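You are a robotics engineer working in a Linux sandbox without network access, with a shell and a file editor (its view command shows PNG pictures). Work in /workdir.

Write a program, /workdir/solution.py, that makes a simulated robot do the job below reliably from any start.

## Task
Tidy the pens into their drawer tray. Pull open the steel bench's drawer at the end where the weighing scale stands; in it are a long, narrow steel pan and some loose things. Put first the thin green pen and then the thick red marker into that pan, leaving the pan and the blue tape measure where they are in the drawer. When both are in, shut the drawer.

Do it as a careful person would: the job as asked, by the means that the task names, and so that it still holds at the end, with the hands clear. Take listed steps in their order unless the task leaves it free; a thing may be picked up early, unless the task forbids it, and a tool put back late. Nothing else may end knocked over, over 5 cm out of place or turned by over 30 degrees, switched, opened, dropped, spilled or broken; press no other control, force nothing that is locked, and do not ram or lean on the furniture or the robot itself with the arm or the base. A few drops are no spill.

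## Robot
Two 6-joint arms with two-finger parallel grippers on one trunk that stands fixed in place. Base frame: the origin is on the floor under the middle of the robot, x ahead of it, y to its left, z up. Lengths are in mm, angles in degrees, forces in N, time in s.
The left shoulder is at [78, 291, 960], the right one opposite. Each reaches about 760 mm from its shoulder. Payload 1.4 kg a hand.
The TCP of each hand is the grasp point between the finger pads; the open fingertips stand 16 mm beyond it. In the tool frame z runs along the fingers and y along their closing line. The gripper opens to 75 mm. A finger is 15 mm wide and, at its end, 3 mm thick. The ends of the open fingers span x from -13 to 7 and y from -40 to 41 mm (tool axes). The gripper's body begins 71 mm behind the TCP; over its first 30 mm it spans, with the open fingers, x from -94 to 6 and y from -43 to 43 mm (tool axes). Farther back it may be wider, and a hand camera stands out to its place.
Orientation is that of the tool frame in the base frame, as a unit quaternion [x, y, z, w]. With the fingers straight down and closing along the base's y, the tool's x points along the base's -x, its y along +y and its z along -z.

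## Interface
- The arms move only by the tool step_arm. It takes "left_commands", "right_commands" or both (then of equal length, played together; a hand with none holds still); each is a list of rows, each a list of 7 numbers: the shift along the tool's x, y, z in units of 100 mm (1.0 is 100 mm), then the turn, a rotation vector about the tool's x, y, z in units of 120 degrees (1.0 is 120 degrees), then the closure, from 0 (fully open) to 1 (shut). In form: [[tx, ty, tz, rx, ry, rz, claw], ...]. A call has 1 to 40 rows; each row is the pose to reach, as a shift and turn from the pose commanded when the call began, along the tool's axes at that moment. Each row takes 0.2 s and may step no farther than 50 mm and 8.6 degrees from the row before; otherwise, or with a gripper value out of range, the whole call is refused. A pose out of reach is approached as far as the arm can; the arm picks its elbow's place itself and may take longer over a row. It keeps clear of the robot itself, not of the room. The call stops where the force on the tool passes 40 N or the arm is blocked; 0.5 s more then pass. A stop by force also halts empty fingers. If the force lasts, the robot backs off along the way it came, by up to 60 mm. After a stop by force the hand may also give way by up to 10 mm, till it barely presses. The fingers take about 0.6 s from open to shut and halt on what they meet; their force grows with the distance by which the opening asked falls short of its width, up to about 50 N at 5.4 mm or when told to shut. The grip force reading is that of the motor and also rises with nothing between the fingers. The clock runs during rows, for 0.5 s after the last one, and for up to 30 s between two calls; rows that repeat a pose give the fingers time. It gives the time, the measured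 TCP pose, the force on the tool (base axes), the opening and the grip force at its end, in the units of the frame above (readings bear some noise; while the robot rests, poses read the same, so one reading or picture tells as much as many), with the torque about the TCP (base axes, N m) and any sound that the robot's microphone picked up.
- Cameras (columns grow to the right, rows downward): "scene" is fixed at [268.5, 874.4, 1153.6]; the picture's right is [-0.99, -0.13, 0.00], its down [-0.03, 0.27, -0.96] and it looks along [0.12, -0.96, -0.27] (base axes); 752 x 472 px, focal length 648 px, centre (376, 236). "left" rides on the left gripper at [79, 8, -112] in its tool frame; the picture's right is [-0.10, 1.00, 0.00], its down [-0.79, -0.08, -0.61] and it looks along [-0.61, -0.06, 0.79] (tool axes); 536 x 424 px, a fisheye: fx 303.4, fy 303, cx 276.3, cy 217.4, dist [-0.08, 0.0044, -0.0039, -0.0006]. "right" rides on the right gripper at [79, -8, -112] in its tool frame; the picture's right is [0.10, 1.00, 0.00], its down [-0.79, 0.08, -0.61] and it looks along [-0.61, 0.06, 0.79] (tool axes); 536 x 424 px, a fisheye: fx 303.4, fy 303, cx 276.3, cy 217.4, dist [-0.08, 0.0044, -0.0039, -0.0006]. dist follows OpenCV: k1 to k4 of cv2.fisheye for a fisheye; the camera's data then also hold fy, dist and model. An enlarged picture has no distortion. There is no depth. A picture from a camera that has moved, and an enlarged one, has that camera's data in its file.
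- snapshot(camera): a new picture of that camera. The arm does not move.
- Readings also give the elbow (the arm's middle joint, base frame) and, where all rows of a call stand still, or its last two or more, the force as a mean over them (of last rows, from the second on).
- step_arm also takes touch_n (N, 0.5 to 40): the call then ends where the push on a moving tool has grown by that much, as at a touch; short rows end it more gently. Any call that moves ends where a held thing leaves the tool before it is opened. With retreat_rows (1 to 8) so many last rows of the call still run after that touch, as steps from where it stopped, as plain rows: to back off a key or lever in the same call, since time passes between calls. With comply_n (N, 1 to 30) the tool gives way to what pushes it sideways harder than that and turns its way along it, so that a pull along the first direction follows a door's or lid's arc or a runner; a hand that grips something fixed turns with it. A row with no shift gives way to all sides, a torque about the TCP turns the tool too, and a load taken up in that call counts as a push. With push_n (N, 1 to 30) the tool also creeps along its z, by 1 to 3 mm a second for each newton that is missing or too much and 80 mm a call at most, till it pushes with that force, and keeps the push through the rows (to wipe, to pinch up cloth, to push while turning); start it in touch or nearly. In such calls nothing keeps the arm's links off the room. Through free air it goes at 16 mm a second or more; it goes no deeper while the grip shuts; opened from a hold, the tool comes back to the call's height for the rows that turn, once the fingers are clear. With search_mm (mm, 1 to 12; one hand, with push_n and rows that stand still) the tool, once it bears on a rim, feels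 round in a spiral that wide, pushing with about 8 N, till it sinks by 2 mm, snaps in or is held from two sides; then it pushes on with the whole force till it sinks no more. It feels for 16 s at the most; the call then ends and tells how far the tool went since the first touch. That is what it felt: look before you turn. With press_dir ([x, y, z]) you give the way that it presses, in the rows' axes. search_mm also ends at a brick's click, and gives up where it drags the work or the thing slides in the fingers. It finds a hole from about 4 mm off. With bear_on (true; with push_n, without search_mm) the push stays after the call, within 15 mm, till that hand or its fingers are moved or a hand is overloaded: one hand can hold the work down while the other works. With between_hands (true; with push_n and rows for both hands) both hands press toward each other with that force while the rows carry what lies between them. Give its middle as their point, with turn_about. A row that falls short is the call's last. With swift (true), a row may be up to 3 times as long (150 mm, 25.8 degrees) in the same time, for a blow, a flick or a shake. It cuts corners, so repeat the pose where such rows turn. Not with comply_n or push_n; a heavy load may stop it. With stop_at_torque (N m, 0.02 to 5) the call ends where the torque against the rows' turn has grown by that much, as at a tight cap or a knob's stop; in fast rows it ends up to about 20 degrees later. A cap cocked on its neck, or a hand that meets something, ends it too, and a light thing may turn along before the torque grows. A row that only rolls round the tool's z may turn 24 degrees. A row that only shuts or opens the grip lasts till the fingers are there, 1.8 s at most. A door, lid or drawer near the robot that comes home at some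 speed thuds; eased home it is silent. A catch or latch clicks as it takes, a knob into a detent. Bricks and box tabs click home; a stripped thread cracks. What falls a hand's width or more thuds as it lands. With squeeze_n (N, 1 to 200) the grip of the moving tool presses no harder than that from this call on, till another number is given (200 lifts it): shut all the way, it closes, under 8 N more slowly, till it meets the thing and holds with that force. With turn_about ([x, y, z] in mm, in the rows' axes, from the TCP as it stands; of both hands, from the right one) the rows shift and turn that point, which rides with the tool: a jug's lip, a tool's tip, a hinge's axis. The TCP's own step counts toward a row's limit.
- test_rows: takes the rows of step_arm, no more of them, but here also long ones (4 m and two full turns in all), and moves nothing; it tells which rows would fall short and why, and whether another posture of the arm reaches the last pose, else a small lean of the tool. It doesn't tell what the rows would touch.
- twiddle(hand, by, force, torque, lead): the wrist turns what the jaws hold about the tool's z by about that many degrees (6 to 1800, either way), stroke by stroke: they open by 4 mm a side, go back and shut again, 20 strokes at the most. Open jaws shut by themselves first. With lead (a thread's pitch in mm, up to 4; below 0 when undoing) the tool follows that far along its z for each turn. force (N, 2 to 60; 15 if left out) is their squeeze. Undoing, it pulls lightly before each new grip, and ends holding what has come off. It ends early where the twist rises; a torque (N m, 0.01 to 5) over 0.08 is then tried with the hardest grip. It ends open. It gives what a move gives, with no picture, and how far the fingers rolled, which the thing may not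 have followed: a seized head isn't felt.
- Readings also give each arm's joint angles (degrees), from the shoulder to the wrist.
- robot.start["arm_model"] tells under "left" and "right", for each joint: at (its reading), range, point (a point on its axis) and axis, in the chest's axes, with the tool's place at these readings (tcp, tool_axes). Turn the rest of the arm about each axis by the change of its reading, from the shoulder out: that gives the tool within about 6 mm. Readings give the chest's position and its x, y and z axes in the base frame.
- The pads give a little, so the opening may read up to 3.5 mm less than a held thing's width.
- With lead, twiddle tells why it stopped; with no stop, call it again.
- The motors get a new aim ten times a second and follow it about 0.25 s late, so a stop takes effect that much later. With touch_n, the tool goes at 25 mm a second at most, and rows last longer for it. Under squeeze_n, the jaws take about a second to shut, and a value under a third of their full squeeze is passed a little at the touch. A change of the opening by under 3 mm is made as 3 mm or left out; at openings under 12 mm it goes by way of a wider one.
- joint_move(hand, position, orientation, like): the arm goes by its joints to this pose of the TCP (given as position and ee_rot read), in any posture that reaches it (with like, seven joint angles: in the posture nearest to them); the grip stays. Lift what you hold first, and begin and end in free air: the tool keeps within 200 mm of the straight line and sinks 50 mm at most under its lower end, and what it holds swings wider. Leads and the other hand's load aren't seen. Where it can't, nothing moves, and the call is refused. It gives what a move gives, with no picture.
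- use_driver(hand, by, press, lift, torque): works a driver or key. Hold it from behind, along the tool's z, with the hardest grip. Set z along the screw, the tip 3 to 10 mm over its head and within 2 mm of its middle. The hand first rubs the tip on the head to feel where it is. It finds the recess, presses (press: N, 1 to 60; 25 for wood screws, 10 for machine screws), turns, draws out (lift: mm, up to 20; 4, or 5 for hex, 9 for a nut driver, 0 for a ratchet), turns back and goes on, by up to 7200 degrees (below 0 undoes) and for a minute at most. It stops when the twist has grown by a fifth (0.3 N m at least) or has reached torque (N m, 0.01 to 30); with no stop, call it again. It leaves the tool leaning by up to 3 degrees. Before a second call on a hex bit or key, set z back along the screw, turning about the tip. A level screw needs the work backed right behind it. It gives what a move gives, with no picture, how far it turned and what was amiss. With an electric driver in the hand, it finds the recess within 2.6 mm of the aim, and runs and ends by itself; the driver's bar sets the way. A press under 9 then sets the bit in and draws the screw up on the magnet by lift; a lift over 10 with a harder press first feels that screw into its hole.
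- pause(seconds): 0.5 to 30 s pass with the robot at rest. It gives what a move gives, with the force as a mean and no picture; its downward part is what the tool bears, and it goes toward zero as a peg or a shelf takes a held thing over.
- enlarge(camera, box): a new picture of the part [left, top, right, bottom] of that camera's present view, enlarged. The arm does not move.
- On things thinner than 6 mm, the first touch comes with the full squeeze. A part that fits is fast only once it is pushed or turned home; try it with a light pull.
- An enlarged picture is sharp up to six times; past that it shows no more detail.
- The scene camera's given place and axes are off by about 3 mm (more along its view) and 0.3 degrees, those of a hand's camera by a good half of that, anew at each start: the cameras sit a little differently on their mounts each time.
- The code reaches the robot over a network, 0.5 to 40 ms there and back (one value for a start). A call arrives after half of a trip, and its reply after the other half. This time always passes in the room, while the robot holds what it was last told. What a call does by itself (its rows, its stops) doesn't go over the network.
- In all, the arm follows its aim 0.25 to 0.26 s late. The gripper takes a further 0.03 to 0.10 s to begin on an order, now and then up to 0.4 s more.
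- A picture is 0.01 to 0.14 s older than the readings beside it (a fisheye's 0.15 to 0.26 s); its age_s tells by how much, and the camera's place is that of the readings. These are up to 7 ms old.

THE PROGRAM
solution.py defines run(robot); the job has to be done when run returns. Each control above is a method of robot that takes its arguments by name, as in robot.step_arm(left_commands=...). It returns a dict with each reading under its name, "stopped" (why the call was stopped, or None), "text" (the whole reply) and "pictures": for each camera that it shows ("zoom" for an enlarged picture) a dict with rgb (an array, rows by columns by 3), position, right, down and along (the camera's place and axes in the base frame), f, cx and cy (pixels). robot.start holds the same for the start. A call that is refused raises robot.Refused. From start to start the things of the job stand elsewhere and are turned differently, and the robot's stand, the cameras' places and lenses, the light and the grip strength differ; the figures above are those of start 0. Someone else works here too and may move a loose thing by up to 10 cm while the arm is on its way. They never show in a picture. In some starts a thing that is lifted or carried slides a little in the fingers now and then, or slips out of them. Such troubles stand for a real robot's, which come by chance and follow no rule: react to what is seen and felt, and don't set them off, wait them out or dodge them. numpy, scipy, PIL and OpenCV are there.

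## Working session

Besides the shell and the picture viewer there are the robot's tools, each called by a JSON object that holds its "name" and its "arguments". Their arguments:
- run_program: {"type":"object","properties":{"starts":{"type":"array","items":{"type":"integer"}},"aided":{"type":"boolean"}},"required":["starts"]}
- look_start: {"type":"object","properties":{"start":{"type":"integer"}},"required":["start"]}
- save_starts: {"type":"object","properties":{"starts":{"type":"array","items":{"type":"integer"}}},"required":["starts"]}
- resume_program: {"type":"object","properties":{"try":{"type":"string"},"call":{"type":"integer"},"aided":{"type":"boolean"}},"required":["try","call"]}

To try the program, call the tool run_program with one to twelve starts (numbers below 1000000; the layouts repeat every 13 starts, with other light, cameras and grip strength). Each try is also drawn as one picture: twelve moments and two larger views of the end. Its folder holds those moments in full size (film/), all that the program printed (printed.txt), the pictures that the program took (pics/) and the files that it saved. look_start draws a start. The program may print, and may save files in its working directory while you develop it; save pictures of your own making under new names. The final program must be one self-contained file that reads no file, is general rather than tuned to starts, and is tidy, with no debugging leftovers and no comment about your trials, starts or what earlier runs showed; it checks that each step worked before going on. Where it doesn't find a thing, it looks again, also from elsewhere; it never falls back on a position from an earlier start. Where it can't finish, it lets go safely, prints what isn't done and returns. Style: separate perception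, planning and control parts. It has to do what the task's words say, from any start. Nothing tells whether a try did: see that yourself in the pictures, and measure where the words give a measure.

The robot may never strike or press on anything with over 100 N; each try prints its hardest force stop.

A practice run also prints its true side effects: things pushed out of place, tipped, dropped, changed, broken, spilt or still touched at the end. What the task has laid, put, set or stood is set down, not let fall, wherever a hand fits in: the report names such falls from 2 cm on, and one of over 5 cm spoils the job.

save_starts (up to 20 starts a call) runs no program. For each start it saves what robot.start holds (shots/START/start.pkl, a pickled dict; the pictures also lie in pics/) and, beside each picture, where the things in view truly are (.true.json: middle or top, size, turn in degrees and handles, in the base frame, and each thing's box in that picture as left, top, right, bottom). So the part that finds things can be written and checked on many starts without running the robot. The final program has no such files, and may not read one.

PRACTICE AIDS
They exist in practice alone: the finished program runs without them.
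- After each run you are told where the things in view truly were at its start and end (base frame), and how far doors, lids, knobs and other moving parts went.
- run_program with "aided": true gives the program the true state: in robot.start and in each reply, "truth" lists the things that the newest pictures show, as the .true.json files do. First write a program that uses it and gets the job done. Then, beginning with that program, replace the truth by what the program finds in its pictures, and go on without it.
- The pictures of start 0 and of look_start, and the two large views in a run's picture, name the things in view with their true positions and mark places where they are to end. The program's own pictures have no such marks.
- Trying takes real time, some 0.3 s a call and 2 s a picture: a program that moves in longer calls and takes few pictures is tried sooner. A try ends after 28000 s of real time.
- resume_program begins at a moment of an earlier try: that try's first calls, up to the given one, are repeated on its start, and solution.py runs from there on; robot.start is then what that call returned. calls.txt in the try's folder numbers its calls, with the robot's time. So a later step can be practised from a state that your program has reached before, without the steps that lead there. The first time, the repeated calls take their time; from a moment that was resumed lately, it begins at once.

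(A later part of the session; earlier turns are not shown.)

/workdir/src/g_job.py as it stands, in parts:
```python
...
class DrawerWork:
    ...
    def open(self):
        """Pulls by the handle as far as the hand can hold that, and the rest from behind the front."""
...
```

```bash
cd /workdir && cat >> dev/tail.py <<'E'

_run2, _print, _OUT = run, print, open('detail.txt', 'w')
def print(*a):
    _print(*a, file=_OUT, flush=True)
    if str(a[0]).startswith(('Setback', 'Done', 'Not done')): _print(str(a[0])[:110])
E
for s in 7 8 11; do grep -A8 "gap right 0 -> 1[01]" runs/010_start$s/printed.txt | grep move | head -1; grep -- "-170\. " runs/010_start$s/printed.txt | grep move | cut -c1-130; done
```

```text
 16   move right t 37 to [-334.   -39.5  787. ] miss [19.2 -1.6  0.   0.4 -1.5  0.3] F [16.6 -1.3 -4.9] gap 11.8
 24   move right t 48 to [  85.4 -170.   907.5] miss [-2.1  0.6  6.1 -0.2 -1.4 -0.4] F [-4.6  0.1 -0.9] gap 0.0
 26   move right t 51 to [  86.7 -170.   837.5] miss [ 2.1  0.8  3.7  0.2 -0.  -0.2] F [-0.5 -0.3  1.2] gap 0.0
 27   move right t 52 to [  86.7 -170.   837.5] miss [-1.3 -0.1 -2.3  0.3  0.   0.2] F [1.4 1.  0.3] gap 0.0
 28   move right t 55 to [  24.2 -170.   837.3] miss [48.1  0.5 -1.9  0.6 -9.9  0.6] F [11.1 -1.4 -0.7] gap 0.0
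 29   move right t 58 to [ -33.5 -170.   836.8] miss [101.6   1.6   3.1   1.5 -22.6   0.9] F [17.6 -2.  -0.1] gap 0.0
 31   move right t 64 to [ -97.8 -170.   836.5] miss [107.6   0.    2.7   1.  -23.7   0.8] F [17.9 -6.   2.6] gap 0.0
 32   move right t 65 to [ -50.5 -170.   836.5] miss [108.7  -0.2   3.1   0.8 -23.7   0.8] F [18.3 -6.6  3.1] gap 0.0
 33   move right t 67 to [ -46.7 -170.   836.5] miss [111.9  -0.2   2.9   0.6 -24.2   0.8] F [19.9 -6.5  3.2] gap 0.0
 34   move right t 70 to [  89.3 -170.   837.3] miss [-3.6  1.6 -4.   0.5  0.5  0.3] F [-0.8 -0.2  1.2] gap 0.0
 16   move right t 35 to [-275.3  -40.3  786.5] miss [16.9  3.7 -0.7  0.9 -1.   0.5] F [14.3  1.7 -2.9] gap 11.7
 24   move right t 47 to [  85.9 -170.   907.5] miss [-1.4  0.1  6.5  0.1 -1.  -0.3] F [-5.6 -1.3 -1.6] gap 0.0
 26   move right t 49 to [  86.8 -170.   837.5] miss [ 1.5  0.4  3.   0.2 -0.2 -0.2] F [-2.6 -1.1  1.3] gap 0.0
 27   move right t 53 to [ -29.8 -170.   836.8] miss [ 86.5   2.7   0.9   1.8 -18.4   0.9] F [16.1 -2.1 -0.9] gap 0.0
 29   move right t 58 to [-125.6 -170.   836.5] miss [ 79.1   1.6   1.8   0.5 -17.    0.7] F [14.1 -7.5  3.5] gap 0.0
 30   move right t 60 to [ -15.3 -170.   836.5] miss [ 79.7   1.4   1.7   0.1 -17.2   0.6] F [16.6 -7.1  4.5] gap 0.0
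 31   move right t 61 to [ -15.9 -170.   836.5] miss [ 84.1   1.6   2.    0.1 -18.2   0.6] F [18.  -6.8  3.5] gap 0.0
 32   move right t 64 to [  91.9 -170.   836.7] miss [-2.6  1.4 -1.2  0.1  0.5  0.2] F [-3.6 -0.2 -0.8] gap 0.0
 16   move right t 36 to [-333.7  -40.1  787.4] miss [16.2  3.   0.3  1.  -0.5  1.2] F [16.4  2.3 -4.8] gap 11.0
 24   move right t 48 to [  86.2 -170.   907.5] miss [-2.1 -1.6  4.2  0.2 -1.1 -0.3] F [-5.6 -1.8 -0.9] gap 0.0
 26   move right t 50 to [  86.9 -170.   837.5] miss [ 3.7 -0.9  6.9  0.3 -0.2 -0.1] F [ 0.1 -0.7  1.2] gap 0.0
 27   move right t 52 to [  86.9 -170.   837.5] miss [-0.8  0.3 -1.4  0.2  0.2  0.2] F [ 0.4 -0.3  1.6] gap 0.0
 28   move right t 54 to [  30.2 -170.   837.3] miss [43.2  1.5 -5.3  1.  -9.1  0.6] F [11.5 -0.8 -0.8] gap 0.0
 29   move right t 57 to [ -21.8 -170.   836.9] miss [ 91.7   4.   -1.    1.7 -20.    1.1] F [17.  -3.2  0. ] gap 0.0
 30   move right t 62 to [ -79.9 -170.   836.5] miss [ 92.7   2.6  -2.    1.  -20.6   0.9] F [17.2 -4.3  4.3] gap 0.0
 31   move right t 63 to [ -31.  -170.   836.5] miss [ 92.3   2.6  -1.7   0.8 -20.6   0.8] F [17.1 -5.1  3. ] gap 0.0
 32   move right t 64 to [ -29.5 -170.   836.5] miss [ 94.    2.6  -1.7   0.8 -20.6   0.8] F [18.3 -5.4  2.7] gap 0.0
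 33   move right t 66 to [ -31.2 -170.   836.5] miss [ 98.1   2.8  -1.6   1.  -21.1   0.9] F [19.9 -6.8  2.6] gap 0.0
 34   move right t 69 to [  89.4 -170.   837.3] miss [-3.6  1.8 -3.7  0.1  0.4  0.4] F [-3.8 -1.1  0.2] gap 0.0
```

```bash
cd /workdir && ls . dev src runs && wc -l src/*.py && cat dev/build.sh dev/tail.py && cat src/a_head.py src/b_model.py
```

```text
.:
dev
pics
runs
shots
solution.py
src
src_old
start0

dev:
ba.py
base0.py
base1.py
build.sh
chk.py
common.py
e1.py
e2.py
e3.py
ed.py
errs.pkl
kin.py
layouts.pkl
lib.py
m.png
m2.png
mkbase.sh
mont.py
ov.py
sum.sh
t1.py
t10.py
t11.py
t12.py
t13.py
t14.py
t15.py
t16.py
t17.py
t18.py
t19.py
t2.py
t20.py
t21.py
t22.py
t3.py
t4.py
t5.py
t6.py
t7.py
t8.py
t9.py
tail.py

runs:
002_start1
003_start4
004_start0
004_start7
005_start1
005_start13
005_start2
006_start0
007_start10
007_start11
007_start12
007_start17
007_start20
007_start26
007_start3
007_start5
007_start6
007_start8
007_start9
008_start0
009_start1
009_start2
009_start3
010_start10
010_start11
010_start12
010_start15
010_start4
010_start5
010_start6
010_start7
010_start8
010_start9

src:
a_head.py
b_model.py
c_view.py
d_filter.py
e_plan.py
f_control.py
g_job.py
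  142 src/a_head.py
  145 src/b_model.py
  329 src/c_view.py
  329 src/d_filter.py
  311 src/e_plan.py
  113 src/f_control.py
  302 src/g_job.py
 1671 total
#!/bin/sh
cd /workdir; if [ "$1" = final ]; then cat src/*.py > solution.py; else cat src/*.py dev/tail.py > solution.py; fi
python -c "import ast;ast.parse(open('solution.py').read())" && wc -l solution.py


# ---- development logging (not part of the final program) ----
import pickle as _pickle
np.set_printoptions(precision=1, suppress=True, linewidth=220)
_LOG, _LOOKS, _S = [], [], {}
class _Proxy:
    def __init__(s, r): s.r = r; s.start = r.start; s.Refused = r.Refused; _LOG.append(('start', r.start)); s.note(r.start)
    def note(s, o):
        for t in o.get('truth') or []: _S[t['name']] = t
    def __getattr__(s, n):
        def f(**kw):
            o = getattr(s.r, n)(**kw); _LOG.append((n + ':' + str(len(_LOG)), o)); s.note(o)
            odd = [k for k in o if 'reach' in k or 'sound' in k]
            if odd or o.get('stopped'): print('   !', len(_LOG) - 1, o.get('stopped'), [(k, o[k]) for k in odd])
            return o
        return f
def _true(name):
    if name not in _S or 'tool drawer' not in _S: return None
    t = _S[name]; return np.r_[(np.array(t['centre']) - _S['tool drawer']['handles'][0])[:2], t['yaw']]
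def _wrap(cls, name, after):
    old = getattr(cls, name)
    def new(*a, **k):
        r = old(*a, **k); after(r, *a, **k); return r
    setattr(cls, name, new)
def _looked(r, p, source):
    v, f = r; d = _S.get('tool drawer'); err = p.locator.state[p.locator.FIRST[source]:][:12]
    print('%3d look %s sc %.0f %.2f %.2f op %.1f (true %s) yaw %.1f err %s at %s' % (len(_LOG) - 1, source, f.score, f.share, f.handle_share, p.locator.opening, d and d['now'], p.locator.state[2], err, v.tool.at))
    _LOOKS.append(dict(call=len(_LOG) - 1, source=source, reading=(v.reading.at, v.reading.axes), tool=(v.tool.at, v.tool.axes), opening=v.opening, gap=p.body.gap(source) if source in SIDES else None,
                       pan=p.contents.pan and place_of(p.contents.pan), pens={}))
def _noted(r, w, view, kinds):
    for k, s in r.items():
        t = _true('pen' if k is PEN else 'marker pen')
        print('      %s %.2f seen %.2f %s true %s%s' % (k.name, s.score, s.share, s.pose and place_of(s.pose), t, ' unsure' if k in w.unsure else ''))
        for l in _LOOKS:
            if np.allclose(l['tool'][0], view.tool.at) and s.pose: l['pens'][k.name] = place_of(s.pose); l['pan'] = place_of(w.contents.pan)
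def _moved(r, p, side, path, pace):
    o = p.body.reply
    print('%3d   move %s t %.0f to %s miss %s F %s gap %.1f' % (len(_LOG) - 1, side, o['t'], path.at[-1], path[-1].change_to(p.tool(side)), np.array(o[side + '_wrist_force']), p.body.gap(side)))
def _planned(v, P, *a):
    m = np.min([P._margins(v.side, v.tool(r)[None], v.gap, v.kind, v.held() if r >= 60 else None) for r in (0, 30, 60, HOVER)], axis=0)[:, 0]
    print('    plan %s %s pen %s along %.0f z %s gap %.0f margins %s' % (v.side, v.kind.name, place_of(v.pen), v.hand.at[0], (100 * v.hand.axes[:, 2]).round(), v.gap, m))
_wrap(Pilot, 'look', _looked); _wrap(PenWork, '_note', _noted); _wrap(Pilot, 'follow', _moved)
_wrap(Planner, 'grip', _planned); _wrap(Planner, 'lay', _planned)
_wrap(Body, 'set_gap', lambda r, b, side, gap, **k: print('%3d   gap %s %.0f -> %.1f force %.0f' % (len(_LOG) - 1, side, gap, b.gap(side), b.reply[side + '_grasp_force'])))
_find_pan, _find_drawer, _run = find_pan, find_drawer, run
def find_pan(views, known=None):
    s = _find_pan(views, known); print('      pan %.0f %.2f %s true %s' % (s.score, s.share, place_of(s.pose), _true('small steel pan'))); return s
def find_drawer(arms, views):
    l = _find_drawer(arms, views); d = _S.get('tool drawer'); print('    drawer', l and l.handle, 'true', d and d['handles'][0]); return l
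def run(robot):
    try: _run(_Proxy(robot))
    finally: _pickle.dump(_LOG, open('log.pkl', 'wb')); _pickle.dump(_LOOKS, open('looks.pkl', 'wb'))

_run2, _print, _OUT = run, print, open('detail.txt', 'w')
def print(*a):
    _print(*a, file=_OUT, flush=True)
    if str(a[0]).startswith(('Setback', 'Done', 'Not done')): _print(str(a[0])[:110])
"""Open the bench drawer, lay the green pen and then the red marker in its pan, shut the drawer.

Lengths are in mm and angles in degrees. The work is done in the drawer's frame: its origin is on
the room's floor under the middle of the handle, x points into the bench, y to the left and z up.
The hands' readings are some degrees off, so every picture is first matched to the drawer's edges,
which tells where the hand truly is.
"""
from copy import deepcopy
from dataclasses import dataclass, field
from functools import lru_cache
from itertools import product

import cv2
import numpy as np
from scipy import ndimage
from scipy.spatial.transform import Rotation as Rot

AHEAD, LEFT, UP = np.eye(3)
SIDES = {"left": 1, "right": -1}


class Setback(Exception):
    """A step did not work; it may be tried again."""


# ======================================================================================
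# Geometry
# ======================================================================================

def unit(v):
    v = np.asarray(v, float)
    return v / np.maximum(np.linalg.norm(v, axis=-1, keepdims=True), 1e-9)


def turn(axis, degrees):
    """Rotation matrices about one axis, for one angle or an array of angles."""
    return Rot.from_rotvec(np.multiply.outer(np.radians(degrees), unit(axis))).as_matrix()


def spin(vector):
    """Rotation matrix of a rotation vector in degrees."""
    return Rot.from_rotvec(vector, degrees=True).as_matrix()


def rotation_vector(matrix):
    return Rot.from_matrix(matrix).as_rotvec(degrees=True)


def transposed(matrices):
    return np.swapaxes(matrices, -1, -2)


def rotated(matrices, vectors):
    return np.einsum("...ij,...j->...i", matrices, vectors)


def heading(degrees):
    """Level unit vectors at these angles from the x axis."""
    angle = np.radians(degrees)
    return np.stack([np.cos(angle), np.sin(angle), np.zeros_like(angle)], axis=-1)


def wrap(degrees):
    return (degrees + 180.0) % 360.0 - 180.0


def grid(*values):
    """All combinations of the given values, one to a row."""
    return np.stack(np.meshgrid(*values, indexing="ij"), axis=-1).reshape(-1, len(values)).astype(float)


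def ramp(value, low, high):
    return np.clip((value - low) / (high - low), 0.0, 1.0)


def corner_distance(first, second):
    """Signed distance from the corner where both of two signed distances are negative."""
    return np.hypot(np.maximum(first, 0), np.maximum(second, 0)) + np.minimum(np.maximum(first, second), 0)


def outline_distance(points, half_sizes, radius=0.0):
    """Signed level distance from a rectangle with rounded corners about the origin."""
    return corner_distance(np.abs(points[..., 0]) - half_sizes[0] + radius,
                           np.abs(points[..., 1]) - half_sizes[1] + radius) - radius


@dataclass
class Pose:
    """A place and the axes there, as the columns of a matrix; or arrays of both."""
    at: np.ndarray
    axes: np.ndarray

    def __getitem__(self, index):
        return Pose(self.at[index], self.axes[index])

    def place(self, points):
        at = self.at if self.at.ndim == 1 else self.at[:, None]
        return at + np.asarray(points, float) @ transposed(self.axes)

    def local(self, points):
        return (np.asarray(points, float) - self.at) @ self.axes

    def times(self, other):
        return Pose(self.at + rotated(self.axes, other.at), self.axes @ other.axes)

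    def inverse(self):
        return Pose(-rotated(transposed(self.axes), self.at), transposed(self.axes))

    def shifted(self, shift):
        return Pose(self.at + shift, self.axes)

    def nudged(self, change):
        """This pose after a shift (three numbers) and a turn about its own place (three more)."""
        return Pose(self.at + change[..., :3], spin(change[..., 3:6]) @ self.axes)

    def change_to(self, other):
        return np.concatenate([other.at - self.at, rotation_vector(other.axes @ transposed(self.axes))], axis=-1)


def level_pose(x, y, z, yaw):
    return Pose(np.stack(np.broadcast_arrays(x, y, z), axis=-1).astype(float), turn(UP, yaw))


def pose_of(places, height):
    """Level poses from their x, y and yaw."""
    return level_pose(places[..., 0], places[..., 1], height, places[..., 2])


def place_of(pose):
    return np.r_[pose.at[:2], np.degrees(np.arctan2(pose.axes[1, 0], pose.axes[0, 0]))]


def is_near(first, second, distance, degrees):
    change = first.change_to(second)
    return np.linalg.norm(change[:3]) < distance and np.linalg.norm(change[3:]) < degrees


def straight(start, goal, count=25):
    """Poses at even steps from one pose to another."""
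    return start.nudged(np.outer(np.linspace(0, 1, count), start.change_to(goal)))


# ======================================================================================
# Shapes of the furniture, the things and the hand
# ======================================================================================

HANDLE_HEIGHT, HANDLE_HALF, HANDLE_RADIUS = 790.0, 90.0, 6.0
PANEL_FRONT, PANEL_BACK, PANEL_HALF, PANEL_BOTTOM, PANEL_TOP = 43.0, 58.0, 270.0, 718.5, 858.5
WALL_FRONT, WALL_HALF, WALL_TOP, WALL_BACK, FLOOR, FILLET = 61.0, 244.0, 833.5, 540.0, 735.0, 2.0
BENCH_FRONT, BENCH_UNDERSIDE, BENCH_TOP = 25.5, 863.5, 897.0
TRAVEL = 380.0

PAN_OUTSIDE, PAN_MOUTH, PAN_BOTTOM = (133.0, 81.0), (117.7, 66.0), (106.0, 56.0)
PAN_RIM, PAN_FLOOR, PAN_CORNER = 798.0, 736.5, 20.0
TAPE_RADIUS, TAPE_HEIGHT = 42.0, 70.0

FINGERTIP, FULL_GAP = 16.0, 75.0
FINGERS_DOWN = np.diag([-1.0, 1.0, -1.0])
CAMERA_IN_TOOL = np.array([79.0, 0.0, -112.0])
FINGER_OUTLINE = np.array([  # x, z and thickness round a finger plate, in tool axes
    [7, 16, 3], [-8, 16, 3], [-28, -3, 6], [-48, -21, 13], [-62, -31, 17], [-78, -38, 21],
    [-94, -42, 24], [-94, -63, 24], [-44, -63, 24], [6, -63, 24], [6, -50, 24], [6, -27, 15],
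    [7, -5, 6]], float)


@dataclass(frozen=True)
class Kind:
    """A pen as a rod along its own x; stretches of it are given from its middle."""
    name: str
    half_length: float
    radius: float
    channel: int          # of its colour in an RGB picture
    vivid: tuple          # log colour ratios between which a pixel comes to count as coloured
    coloured: tuple       # (from, to, weight) of each coloured stretch
    plain: tuple          # (from, to) of each stretch without that colour
    black: tuple          # (from, to) of each black stretch
    grip_range: tuple     # where no clip is in the fingers' way


PEN = Kind("green pen", 71.0, 4.8, 1, (0.08, 0.24), ((-61, -15, 1), (-9, 20, 1)),
           ((-76, -61), (20, 45)), ((22, 52),), (-14, 30))
MARKER = Kind("red marker", 68.0, 8.7, 0, (0.2, 0.55), ((-68.5, -61.5, 4), (21, 68, 1)),
              ((-80, -68.5), (-61.5, -40), (-5, 21), (68, 82)), (), (-32, 14))
PENS = (PEN, MARKER)


def solid_boxes(opening):
    """The drawer's sheets and the bench top, each as its lower and its upper corner."""
    return np.array([
        [[PANEL_FRONT, -PANEL_HALF, PANEL_BOTTOM], [PANEL_BACK, PANEL_HALF, PANEL_TOP]],
        [[PANEL_BACK, -WALL_HALF, FLOOR - 2], [WALL_FRONT, WALL_HALF, WALL_TOP]],
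        [[PANEL_BACK, WALL_HALF, FLOOR - 2], [WALL_BACK, WALL_HALF + 1, WALL_TOP]],
        [[PANEL_BACK, -WALL_HALF - 1, FLOOR - 2], [WALL_BACK, -WALL_HALF, WALL_TOP]],
        [[PANEL_BACK, -WALL_HALF, FLOOR - 2], [WALL_BACK, WALL_HALF, FLOOR]],
        [[opening + BENCH_FRONT, -1500, BENCH_UNDERSIDE], [opening + 700, 600, BENCH_TOP]]])


@dataclass
class Line:
    """A straight feature: a "step" in brightness, a thin bright "ridge", or the middle of a shiny "rod"."""
    start: tuple
    end: tuple
    look: str = "step"
    bright: np.ndarray = field(default_factory=lambda: np.zeros(3))   # the brighter side of a step, if known
    of_bench: bool = False

    def placed(self, pose):
        return Line(*pose.place([self.start, self.end]), self.look, pose.axes @ self.bright)


def furniture_lines(opening, eye):
    def across(x, half, z, **details):
        return Line((x, -half, z), (x, half, z), **details)

    in_light = float(opening > 40)
    lines = [across(opening + BENCH_FRONT, 400, BENCH_TOP, bright=UP + AHEAD, of_bench=True),
             across(opening + BENCH_FRONT, 400, BENCH_UNDERSIDE, bright=UP, of_bench=True),
             across(PANEL_FRONT, PANEL_HALF, PANEL_TOP, bright=in_light * AHEAD),
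             across(PANEL_FRONT, PANEL_HALF, PANEL_BOTTOM),
             across(WALL_FRONT, WALL_HALF - 5, WALL_TOP, look="ridge"),
             across(WALL_FRONT + FILLET, WALL_HALF - 5, FLOOR, bright=AHEAD),
             across(0, HANDLE_HALF - 12, HANDLE_HEIGHT, look="rod")]
    if in_light:
        lines.append(across(PANEL_BACK, PANEL_HALF, PANEL_TOP, bright=-AHEAD))
    for side in (1, -1):
        end, wall, leg = side * PANEL_HALF, side * WALL_HALF, side * HANDLE_HALF
        inwards = -side * LEFT * (side * eye[1] < WALL_HALF)
        foot = wall + side * FILLET + 2 * FILLET * inwards[1]
        lines += [Line((PANEL_FRONT, end, PANEL_BOTTOM), (PANEL_FRONT, end, PANEL_TOP)),
                  Line((PANEL_FRONT, end, PANEL_TOP), (PANEL_BACK, end, PANEL_TOP), bright=-side * LEFT),
                  Line((WALL_FRONT + 5, wall, WALL_TOP), (WALL_FRONT + opening, wall, WALL_TOP), look="ridge"),
                  Line((WALL_FRONT + 5, foot, FLOOR), (WALL_FRONT + opening, foot, FLOOR), bright=inwards),
                  Line((10, leg, HANDLE_HEIGHT), (PANEL_FRONT - 3, leg, HANDLE_HEIGHT), look="rod")]
    return lines


def pan_lines():
    """The straight parts of the outer and inner edge of the pan's rim, in the pan's frame."""
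    long, short = np.array(PAN_MOUTH) - PAN_CORNER
    lines = []
    for (length, width), rim in ((PAN_OUTSIDE, -1), (PAN_MOUTH, 1)):
        for side in (1, -1):
            lines += [Line((-long, side * width, PAN_RIM), (long, side * width, PAN_RIM), bright=rim * side * LEFT),
                      Line((side * length, -short, PAN_RIM), (side * length, short, PAN_RIM), bright=rim * side * AHEAD)]
    return lines


def pen_distance(kind, pen, points):
    """Signed distance from a pen at this pose."""
    along, across, up = np.moveaxis(pen.local(points), -1, 0)
    return np.sqrt(np.maximum(np.abs(along) - kind.half_length, 0) ** 2 + across ** 2 + up ** 2) - kind.radius


def finger_points(gap, side):
    x, z, thickness = FINGER_OUTLINE.T
    inner = np.column_stack([x, np.full_like(x, side * gap / 2), z])
    return np.vstack([inner, inner + np.outer(side * thickness, LEFT)])


def hand_balls():
    """Balls that stake out the shut hand: centres in tool axes, radii, and how far each goes per mm of gap."""
    def outline(corners, step):
        return np.vstack([np.linspace(a, b, int(np.linalg.norm(b - a) / step) + 1, endpoint=False)
                          for a, b in zip(corners, np.roll(corners, -1, axis=0))])

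    parts = [(outline(finger_points(0, side)[len(FINGER_OUTLINE):], 18), 0, side) for side in (1, -1)]
    rail = np.array([[6, 43, 0], [6, -43, 0], [-94, -43, 0], [-94, 43, 0]], float)
    parts += [(outline(rail + z * UP, 30), 0, 0) for z in (-66, -82)]
    parts += [(np.linspace([-44, 0, -100], [-44, 0, -190], 4), 37, 0),
              (np.linspace([10, 0, -125], [55, 0, -125], 3), 14, 0),
              (np.array([[85, 0, -120]]), 25, 0)]
    return (np.vstack([centres for centres, _, _ in parts]),
            np.concatenate([np.full(len(centres), float(radius)) for centres, radius, _ in parts]),
            np.vstack([np.tile(side * LEFT / 2, (len(centres), 1)) for centres, _, side in parts]))


@dataclass
class Contents:
    """What is known to be in the drawer. A pen's pose has its x along it, the pan's along its length."""
    pan: Pose = None
    tape: np.ndarray = None
    pens: dict = field(default_factory=dict)

    def lies_in_pan(self, pen):
        return bool(outline_distance(self.pan.local(pen.at), PAN_MOUTH, PAN_CORNER) < 0)
```

```bash
cd /workdir && cat src/c_view.py
```

```text
# ======================================================================================
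# Perception: pictures, and where the hand truly is
# ======================================================================================

def camera_pose(picture):
    axes = np.column_stack([picture["right"], picture["down"], picture["along"]])
    return Pose(np.array(picture["position"], float), Rot.from_matrix(axes).as_matrix())


class View:
    """A camera's picture. `reading` is the read pose of the hand that carries it (or of the fixed camera).

    Once the view is located, `tool` is that pose as it truly is in the drawer's frame, and `opening`
    tells how far the drawer was out.
    """

    def __init__(self, source, picture, reading, gap=None):
        self.source, self.reading = source, reading
        self.tool, self.opening = None, 0.0
        self.lens = {"fy": picture["f"], "dist": None, **picture}
        self.rgb = np.asarray(picture["rgb"])
        self.mount = reading.inverse().times(camera_pose(picture))
        self.tone = cv2.GaussianBlur(60 * np.log(self.rgb.astype(np.float32) + 25), (0, 0), 0.7)
        self.free = self._free_pixels(gap)

    @property
    def eye(self):
        return self.tool.place(self.mount.at)

    def _distort(self, angle):
        k, square = self.lens["dist"], angle * angle
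        return np.tan(angle) if k is None else angle * (1 + square * (k[0] + square * (k[1] + square * (k[2] + square * k[3]))))

    def project_from_tool(self, points):
        x, y, z = np.moveaxis(self.mount.local(points), -1, 0)
        radius = np.hypot(x, y) + 1e-9
        scale = self._distort(np.minimum(np.arctan2(radius, z), 1.4)) / radius
        return np.stack([self.lens["cx"] + self.lens["f"] * scale * x,
                         self.lens["cy"] + self.lens["fy"] * scale * y], axis=-1)

    def project(self, points, tool=None):
        return self.project_from_tool((tool or self.tool).local(points))

    def rays_in_tool(self, pixels):
        x = (pixels[..., 0] - self.lens["cx"]) / self.lens["f"]
        y = (pixels[..., 1] - self.lens["cy"]) / self.lens["fy"]
        radius = np.hypot(x, y) + 1e-9
        angles = np.linspace(0, 1.4, 300)
        angle = np.interp(radius, self._distort(angles), angles)
        sine = np.sin(angle) / radius
        return np.stack([x * sine, y * sine, np.cos(angle)], axis=-1) @ self.mount.axes.T

    def on_level(self, pixels, height):
        """Where the pixels' rays meet a level plane."""
        rays = self.rays_in_tool(pixels) @ self.tool.axes.T
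        return self.eye + rays * ((height - self.eye[2]) / np.minimum(rays[..., 2], -1e-3))[..., None]

    def _free_pixels(self, gap):
        """Pixels inside the lens circle that the hand itself does not cover."""
        free = np.full(self.rgb.shape[:2], gap is None, np.uint8)
        if gap is not None:
            cv2.circle(free, (round(self.lens["cx"]), round(self.lens["cy"])), round(0.93 * self.lens["f"]), 1, -1)
            body = grid([6, -40], np.linspace(-43, 43, 5), [-63, -110])
            for part in (finger_points(gap, 1), finger_points(gap, -1), body):
                outline = cv2.convexHull(np.round(self.project_from_tool(part)).astype(np.int32))
                cv2.fillConvexPoly(free, outline, 0)
        return cv2.erode(free, np.ones((7, 7), np.uint8), borderValue=0).astype(np.float32)

    @staticmethod
    def sample(image, pixels):
        flat = pixels.reshape(-1, pixels.shape[-2], 2).astype(np.float32)
        values = cv2.remap(image, flat, None, cv2.INTER_LINEAR, borderValue=0)
        return values.reshape(pixels.shape[:-1] + image.shape[2:])

    def profiles(self, middles, spans, reach):
        """The picture across each short piece of line, at seven places along it, and where it is seen."""
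        along = np.linspace(-0.5, 0.5, 7)[None, :, None, None] * spans[:, None, None]
        across = np.arange(-reach, reach + 1)[None, None, :, None] * normals_of(spans)[:, None, None]
        pixels = middles[:, None, None] + along + across
        seen = ndimage.minimum_filter1d(self.sample(self.free, pixels).min(axis=1), 3, axis=1) > 0.99
        return self.sample(self.tone, pixels), seen


def normals_of(spans):
    return unit(spans) @ [[0, 1], [-1, 0]]


def peaks_of(response, faint):
    """Local maxima of a response along its last axis, as evidence from 0 to 1."""
    response = np.maximum(response, 0)
    peaks = np.maximum(response - 0.7 * ndimage.uniform_filter1d(response, 7), 0)
    evidence = peaks ** 2 / (peaks ** 2 + faint ** 2) * (0.6 + 0.4 * peaks / (peaks + 6 * faint))
    return evidence * (response >= ndimage.maximum_filter1d(response, 3))


def step_evidence(tones, rising):
    """`rising` is 1 or -1 for each piece where it is known which side is the brighter, else 0."""
    slopes = ndimage.gaussian_filter1d(tones, 0.8, axis=2, order=1)
    mean = slopes.mean(axis=1)
    sharp = np.linalg.norm(mean, axis=-1) - 0.35 * np.linalg.norm(slopes.std(axis=1), axis=-1)
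    return peaks_of(sharp, 0.25) * np.where(mean.sum(axis=-1) * rising[:, None] < 0, 0.3, 1.0)


def ridge_evidence(tones):
    bends = -ndimage.gaussian_filter1d(tones.mean(axis=(1, 3)), 1.0, axis=1, order=2)
    light = tones.mean(axis=(1, 3))
    crest = light - np.maximum(np.roll(light, 3, axis=1), np.roll(light, -3, axis=1))
    return peaks_of(bends, 0.15) * (0.55 + 0.45 * ramp(crest, -1, 2))


def rod_evidence(tones, radii):
    """A shiny rod shows as a band full of streaks between two calm ones."""
    slopes = np.abs(ndimage.gaussian_filter1d(tones.mean(axis=3), 0.8, axis=2, order=1)).mean(axis=1)
    busy = ramp(ndimage.maximum_filter1d(slopes, 3), 0.4, 1.6)
    evidence = np.zeros_like(busy)
    for index, radius in enumerate(radii):
        calm = max(radius * 0.6, 3)
        offsets = np.abs(np.arange(-round(radius + calm + 1), round(radius + calm + 1) + 1))
        inside, outside = offsets <= radius, offsets > radius + 1
        evidence[index] = ndimage.correlate1d(busy[index], inside / inside.sum() - outside / outside.sum())
    return ramp(evidence, 0.1, 0.8)


def hidden(eye, points, boxes):
    """Which points lie behind one of the boxes as seen from the eye."""
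    rays = points - eye
    rays = np.where(np.abs(rays) < 1e-6, 1e-6, rays)
    last = 1 - 4 / np.linalg.norm(rays, axis=-1)
    behind = np.zeros(last.shape, bool)
    for low, high in boxes:
        first, second = (low - eye) / rays, (high - eye) / rays
        enter, leave = np.minimum(first, second).max(axis=-1), np.maximum(first, second).min(axis=-1)
        behind |= np.maximum(enter, 0) < np.minimum(leave, last)
    return behind


def hidden_by_pan(eye, points, pan):
    if pan is None:
        return np.zeros(points.shape[:-1], bool)
    eye, points = pan.local(eye), pan.local(points)
    below = points[..., 2] < PAN_RIM - 1
    at_rim = points + (eye - points) * ((PAN_RIM - points[..., 2]) / (eye[2] - points[..., 2] + 1e-6))[..., None]
    inside = outline_distance(points, PAN_MOUTH, PAN_CORNER) < 0
    body = np.array([[[*-np.array(PAN_BOTTOM), FLOOR], [*PAN_BOTTOM, PAN_RIM]]])
    return below & np.where(inside, outline_distance(at_rim, PAN_MOUTH, PAN_CORNER) > 0,
                            (outline_distance(at_rim, PAN_OUTSIDE, PAN_CORNER) < 3) | hidden(eye, points, body))


def hidden_by_pens(eye, points, pens):
    """Which points lie behind a pen, or so close beside it that its edge could be taken for theirs."""
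    behind = np.zeros(len(points), bool)
    for kind, pen in pens.items():
        share = np.clip((pen.at[2] - points[:, 2]) / (eye[2] - points[:, 2] + 1e-6), 0, 1)
        behind |= pen_distance(kind, pen, points + share[:, None] * (eye - points)) < kind.radius + 4
    return behind


def soften(evidence, seen, width):
    """Widens each edge to a hump, scored against what a chance match would give."""
    humps = np.zeros_like(evidence)
    for shift in range(-int(2.5 * width), int(2.5 * width) + 1):
        rolled = ndimage.shift(evidence, (0, shift), order=0)
        humps = np.maximum(humps, rolled * np.exp(-0.5 * (shift / width) ** 2))
    chance = ((humps * seen).sum(axis=1) + 3) / (seen.sum(axis=1) + 15)
    return np.where(seen, humps - chance[:, None], 0.0)


class EdgeMatch:
    """Short pieces of a model's lines, scored as a linear function of the model's `size` parameters.

    `project(change, points, of_bench)` gives the pixels of the model's points after a change of these.
    """

    MARGIN = 16

    def __init__(self, view, eye, lines, ends, owners, project, size, reach):
        self.ends, self.owners, self.reach = ends, owners, reach
        looks, bright, of_bench = (np.array([getattr(line, name) for line in lines])[owners]
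                                   for name in ("look", "bright", "of_bench"))
        middles, none = ends.mean(axis=1), np.zeros(size)
        origins = project(none, middles, of_bench)
        spans = project(none, ends[:, 1], of_bench) - project(none, ends[:, 0], of_bench)

        def sideways(change, shift=0.0):
            return np.sum((project(change, middles + shift, of_bench) - origins) * normals_of(spans), axis=1)

        self.slopes = np.column_stack([sideways(step) * 10 for step in np.eye(size) / 10])
        self.rods = looks == "rod"
        aside = HANDLE_RADIUS * unit(np.cross(ends[:, 1] - ends[:, 0], middles - eye))
        self.radii = np.abs(sideways(none, aside)) * self.rods
        tones, seen = view.profiles(origins, spans, reach + self.MARGIN)
        evidence = step_evidence(tones, np.sign(sideways(none, bright / 2)))
        ridges = looks == "ridge"
        evidence[ridges] = np.maximum(ridge_evidence(tones[ridges]), 0.5 * evidence[ridges])
        evidence[self.rods] = rod_evidence(tones[self.rods], self.radii[self.rods])
        self.evidence, self.seen = (table[:, self.MARGIN:-self.MARGIN] for table in (evidence * seen, seen))
        self.weights = np.minimum(np.linalg.norm(spans, axis=1) / 16, 1.0) * np.where(self.rods, 2.5, 1.0)
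        self.tables = {}

    def _lookup(self, table, changes):
        offsets = np.clip(changes @ self.slopes.T + self.reach, 0, 2 * self.reach - 1e-3)
        low = offsets.astype(int)
        rows = np.arange(len(table))
        return table[rows, low] + (table[rows, low + 1] - table[rows, low]) * (offsets - low)

    def scores(self, changes, width):
        if width not in self.tables:
            self.tables[width] = soften(self.evidence, self.seen, width)
        return self._lookup(self.tables[width], changes) @ self.weights

    def hits(self, change):
        """How well each piece lies on an edge, from 0 to 1, and whether it is in the picture."""
        near = ndimage.maximum_filter1d(self.evidence, 3, axis=1)
        return self._lookup(near, change[None])[0], self._lookup(self.seen.astype(float), change[None])[0] > 0.5

    def share(self, change, chosen=True):
        """The share of the chosen pieces in the picture that lie on an edge."""
        hits, seen = self.hits(change)
        weights = self.weights * seen * chosen
        return weights @ hits / max(weights.sum(), 4.0)

    def information(self, change):
        """What the pieces that lie on an edge tell about the parameters; those of a line err together."""
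        weights = self.weights * self.hits(change)[0] / (1 + self.radii ** 2 / 4)
        per_line = np.bincount(self.owners, weights)[self.owners]
        return (self.slopes.T * weights / (1 + per_line)) @ self.slopes


def climb(score, starts, spreads, rng, samples=60, rounds=3):
    """Improves every start by random search; `spreads` pairs step sizes with edge widths."""
    best = starts
    for steps, width in spreads:
        for _ in range(rounds):
            trials = best[:, None] + rng.normal(size=(len(best), samples, len(steps))) @ steps.T
            trials[:, 0] = best
            values = score(trials.reshape(-1, best.shape[1]), width).reshape(len(best), samples)
            elite = np.take_along_axis(trials, np.argsort(-values, axis=1)[:, :samples // 10, None], axis=1)
            best = elite.mean(axis=1)
    return best, score(best, spreads[-1][1])


def pieces(lines, eye, angle=0.06):
    """Cuts lines into pieces that look about equally long; also gives each piece's line."""
    ends, owners = [], []
    for index, line in enumerate(lines):
        start, end = np.array([line.start, line.end], float)
        fine = np.linspace(start, end, 60)
        arc = np.r_[0, np.cumsum(np.linalg.norm(np.diff(unit(fine - eye), axis=0), axis=1))]
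        if arc[-1] > 0.015:
            cuts = np.interp(np.linspace(0, arc[-1], int(arc[-1] / angle) + 2), arc, np.linspace(0, 1, 60))
            points = start + np.outer(cuts, end - start)
            ends += list(zip(points, points[1:]))
            owners += [index] * (len(points) - 1)
    return np.array(ends), np.array(owners)


def furniture_match(view, tool, opening, reach, contents):
    """The edges of the furniture and a known pan; parameters are the hand's shift, its turn and the opening."""
    eye = tool.place(view.mount.at)
    lines = furniture_lines(opening, eye)
    if contents.pan is not None:
        lines += [line.placed(contents.pan) for line in pan_lines()]
    ends, owners = pieces(lines, eye)
    middles = ends.mean(axis=1)
    keep = ~(hidden(eye, middles, solid_boxes(opening)) | hidden_by_pan(eye, middles, contents.pan)
             | hidden_by_pens(eye, middles, contents.pens))
    half = np.array(view.free.shape[::-1]) / 2
    keep &= np.all(np.abs(view.project(middles, tool) - half) < half + 50, axis=1)

    def project(change, points, of_bench):
        return view.project(points + change[6] * np.outer(of_bench, AHEAD), tool.nudged(change))

    return EdgeMatch(view, eye, lines, ends[keep], owners[keep], project, 7, reach)


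@dataclass
class Registration:
    tool: Pose
    opening: float
    information: np.ndarray
    score: float
    share: float
    handle_share: float


def register(view, tool, opening, covariance, contents, samples=12000, finalists=5):
    """Finds the hand's true pose and the drawer's opening, near the given ones, from the furniture's edges."""
    rng = np.random.default_rng(0)
    precision = np.linalg.inv(covariance)

    def searcher(change, reach):
        match = furniture_match(view, tool.nudged(change), opening + change[6], reach, contents)
        stiffness = match.slopes.T @ match.slopes / len(match.slopes)

        def score(steps, width):
            total = steps + change
            return match.scores(steps, width) - 8 * np.log1p(np.sum(total @ precision * total, axis=1) / 16)

        def spread(pixels):
            return np.linalg.cholesky(np.linalg.inv(4 * precision + 7 * stiffness / pixels ** 2))

        return match, score, spread

    _, score, spread = searcher(np.zeros(7), 70)
    starts = 1.2 * rng.normal(size=(samples, 7)) @ np.linalg.cholesky(covariance).T
    starts = starts[np.argsort(-score(starts, 4.0))[:samples // 120]]
    starts, values = climb(score, starts, [(spread(6), 4.0), (spread(4), 2.5), (spread(2), 1.5)], rng)
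    results = []
    for change in distinct(starts, values, spread(4), finalists):
        for widths in ((2.5, 1.5), (1.5, 1.0)):
            match, score, spread = searcher(change, 20)
            steps, values = climb(score, np.zeros((4, 7)), [(spread(1.2 * w), w) for w in widths], rng, 100, 4)
            step = steps[np.argmax(values)]
            change = np.r_[tool.change_to(tool.nudged(change).nudged(step)), change[6] + step[6]]
        results.append(Registration(tool.nudged(change), opening + change[6], match.information(step),
                                    values.max(), match.share(step), match.share(step, match.rods)))
    return max(results, key=lambda result: result.score)


def distinct(candidates, values, scale, count):
    """The best candidates that differ from each other by more than the given scale."""
    chosen = []
    whitened = candidates @ np.linalg.inv(scale).T
    for index in np.argsort(-values):
        if len(chosen) < count and all(np.linalg.norm(whitened[index] - whitened[i]) > 2.5 for i in chosen):
            chosen.append(index)
    return candidates[chosen]
```

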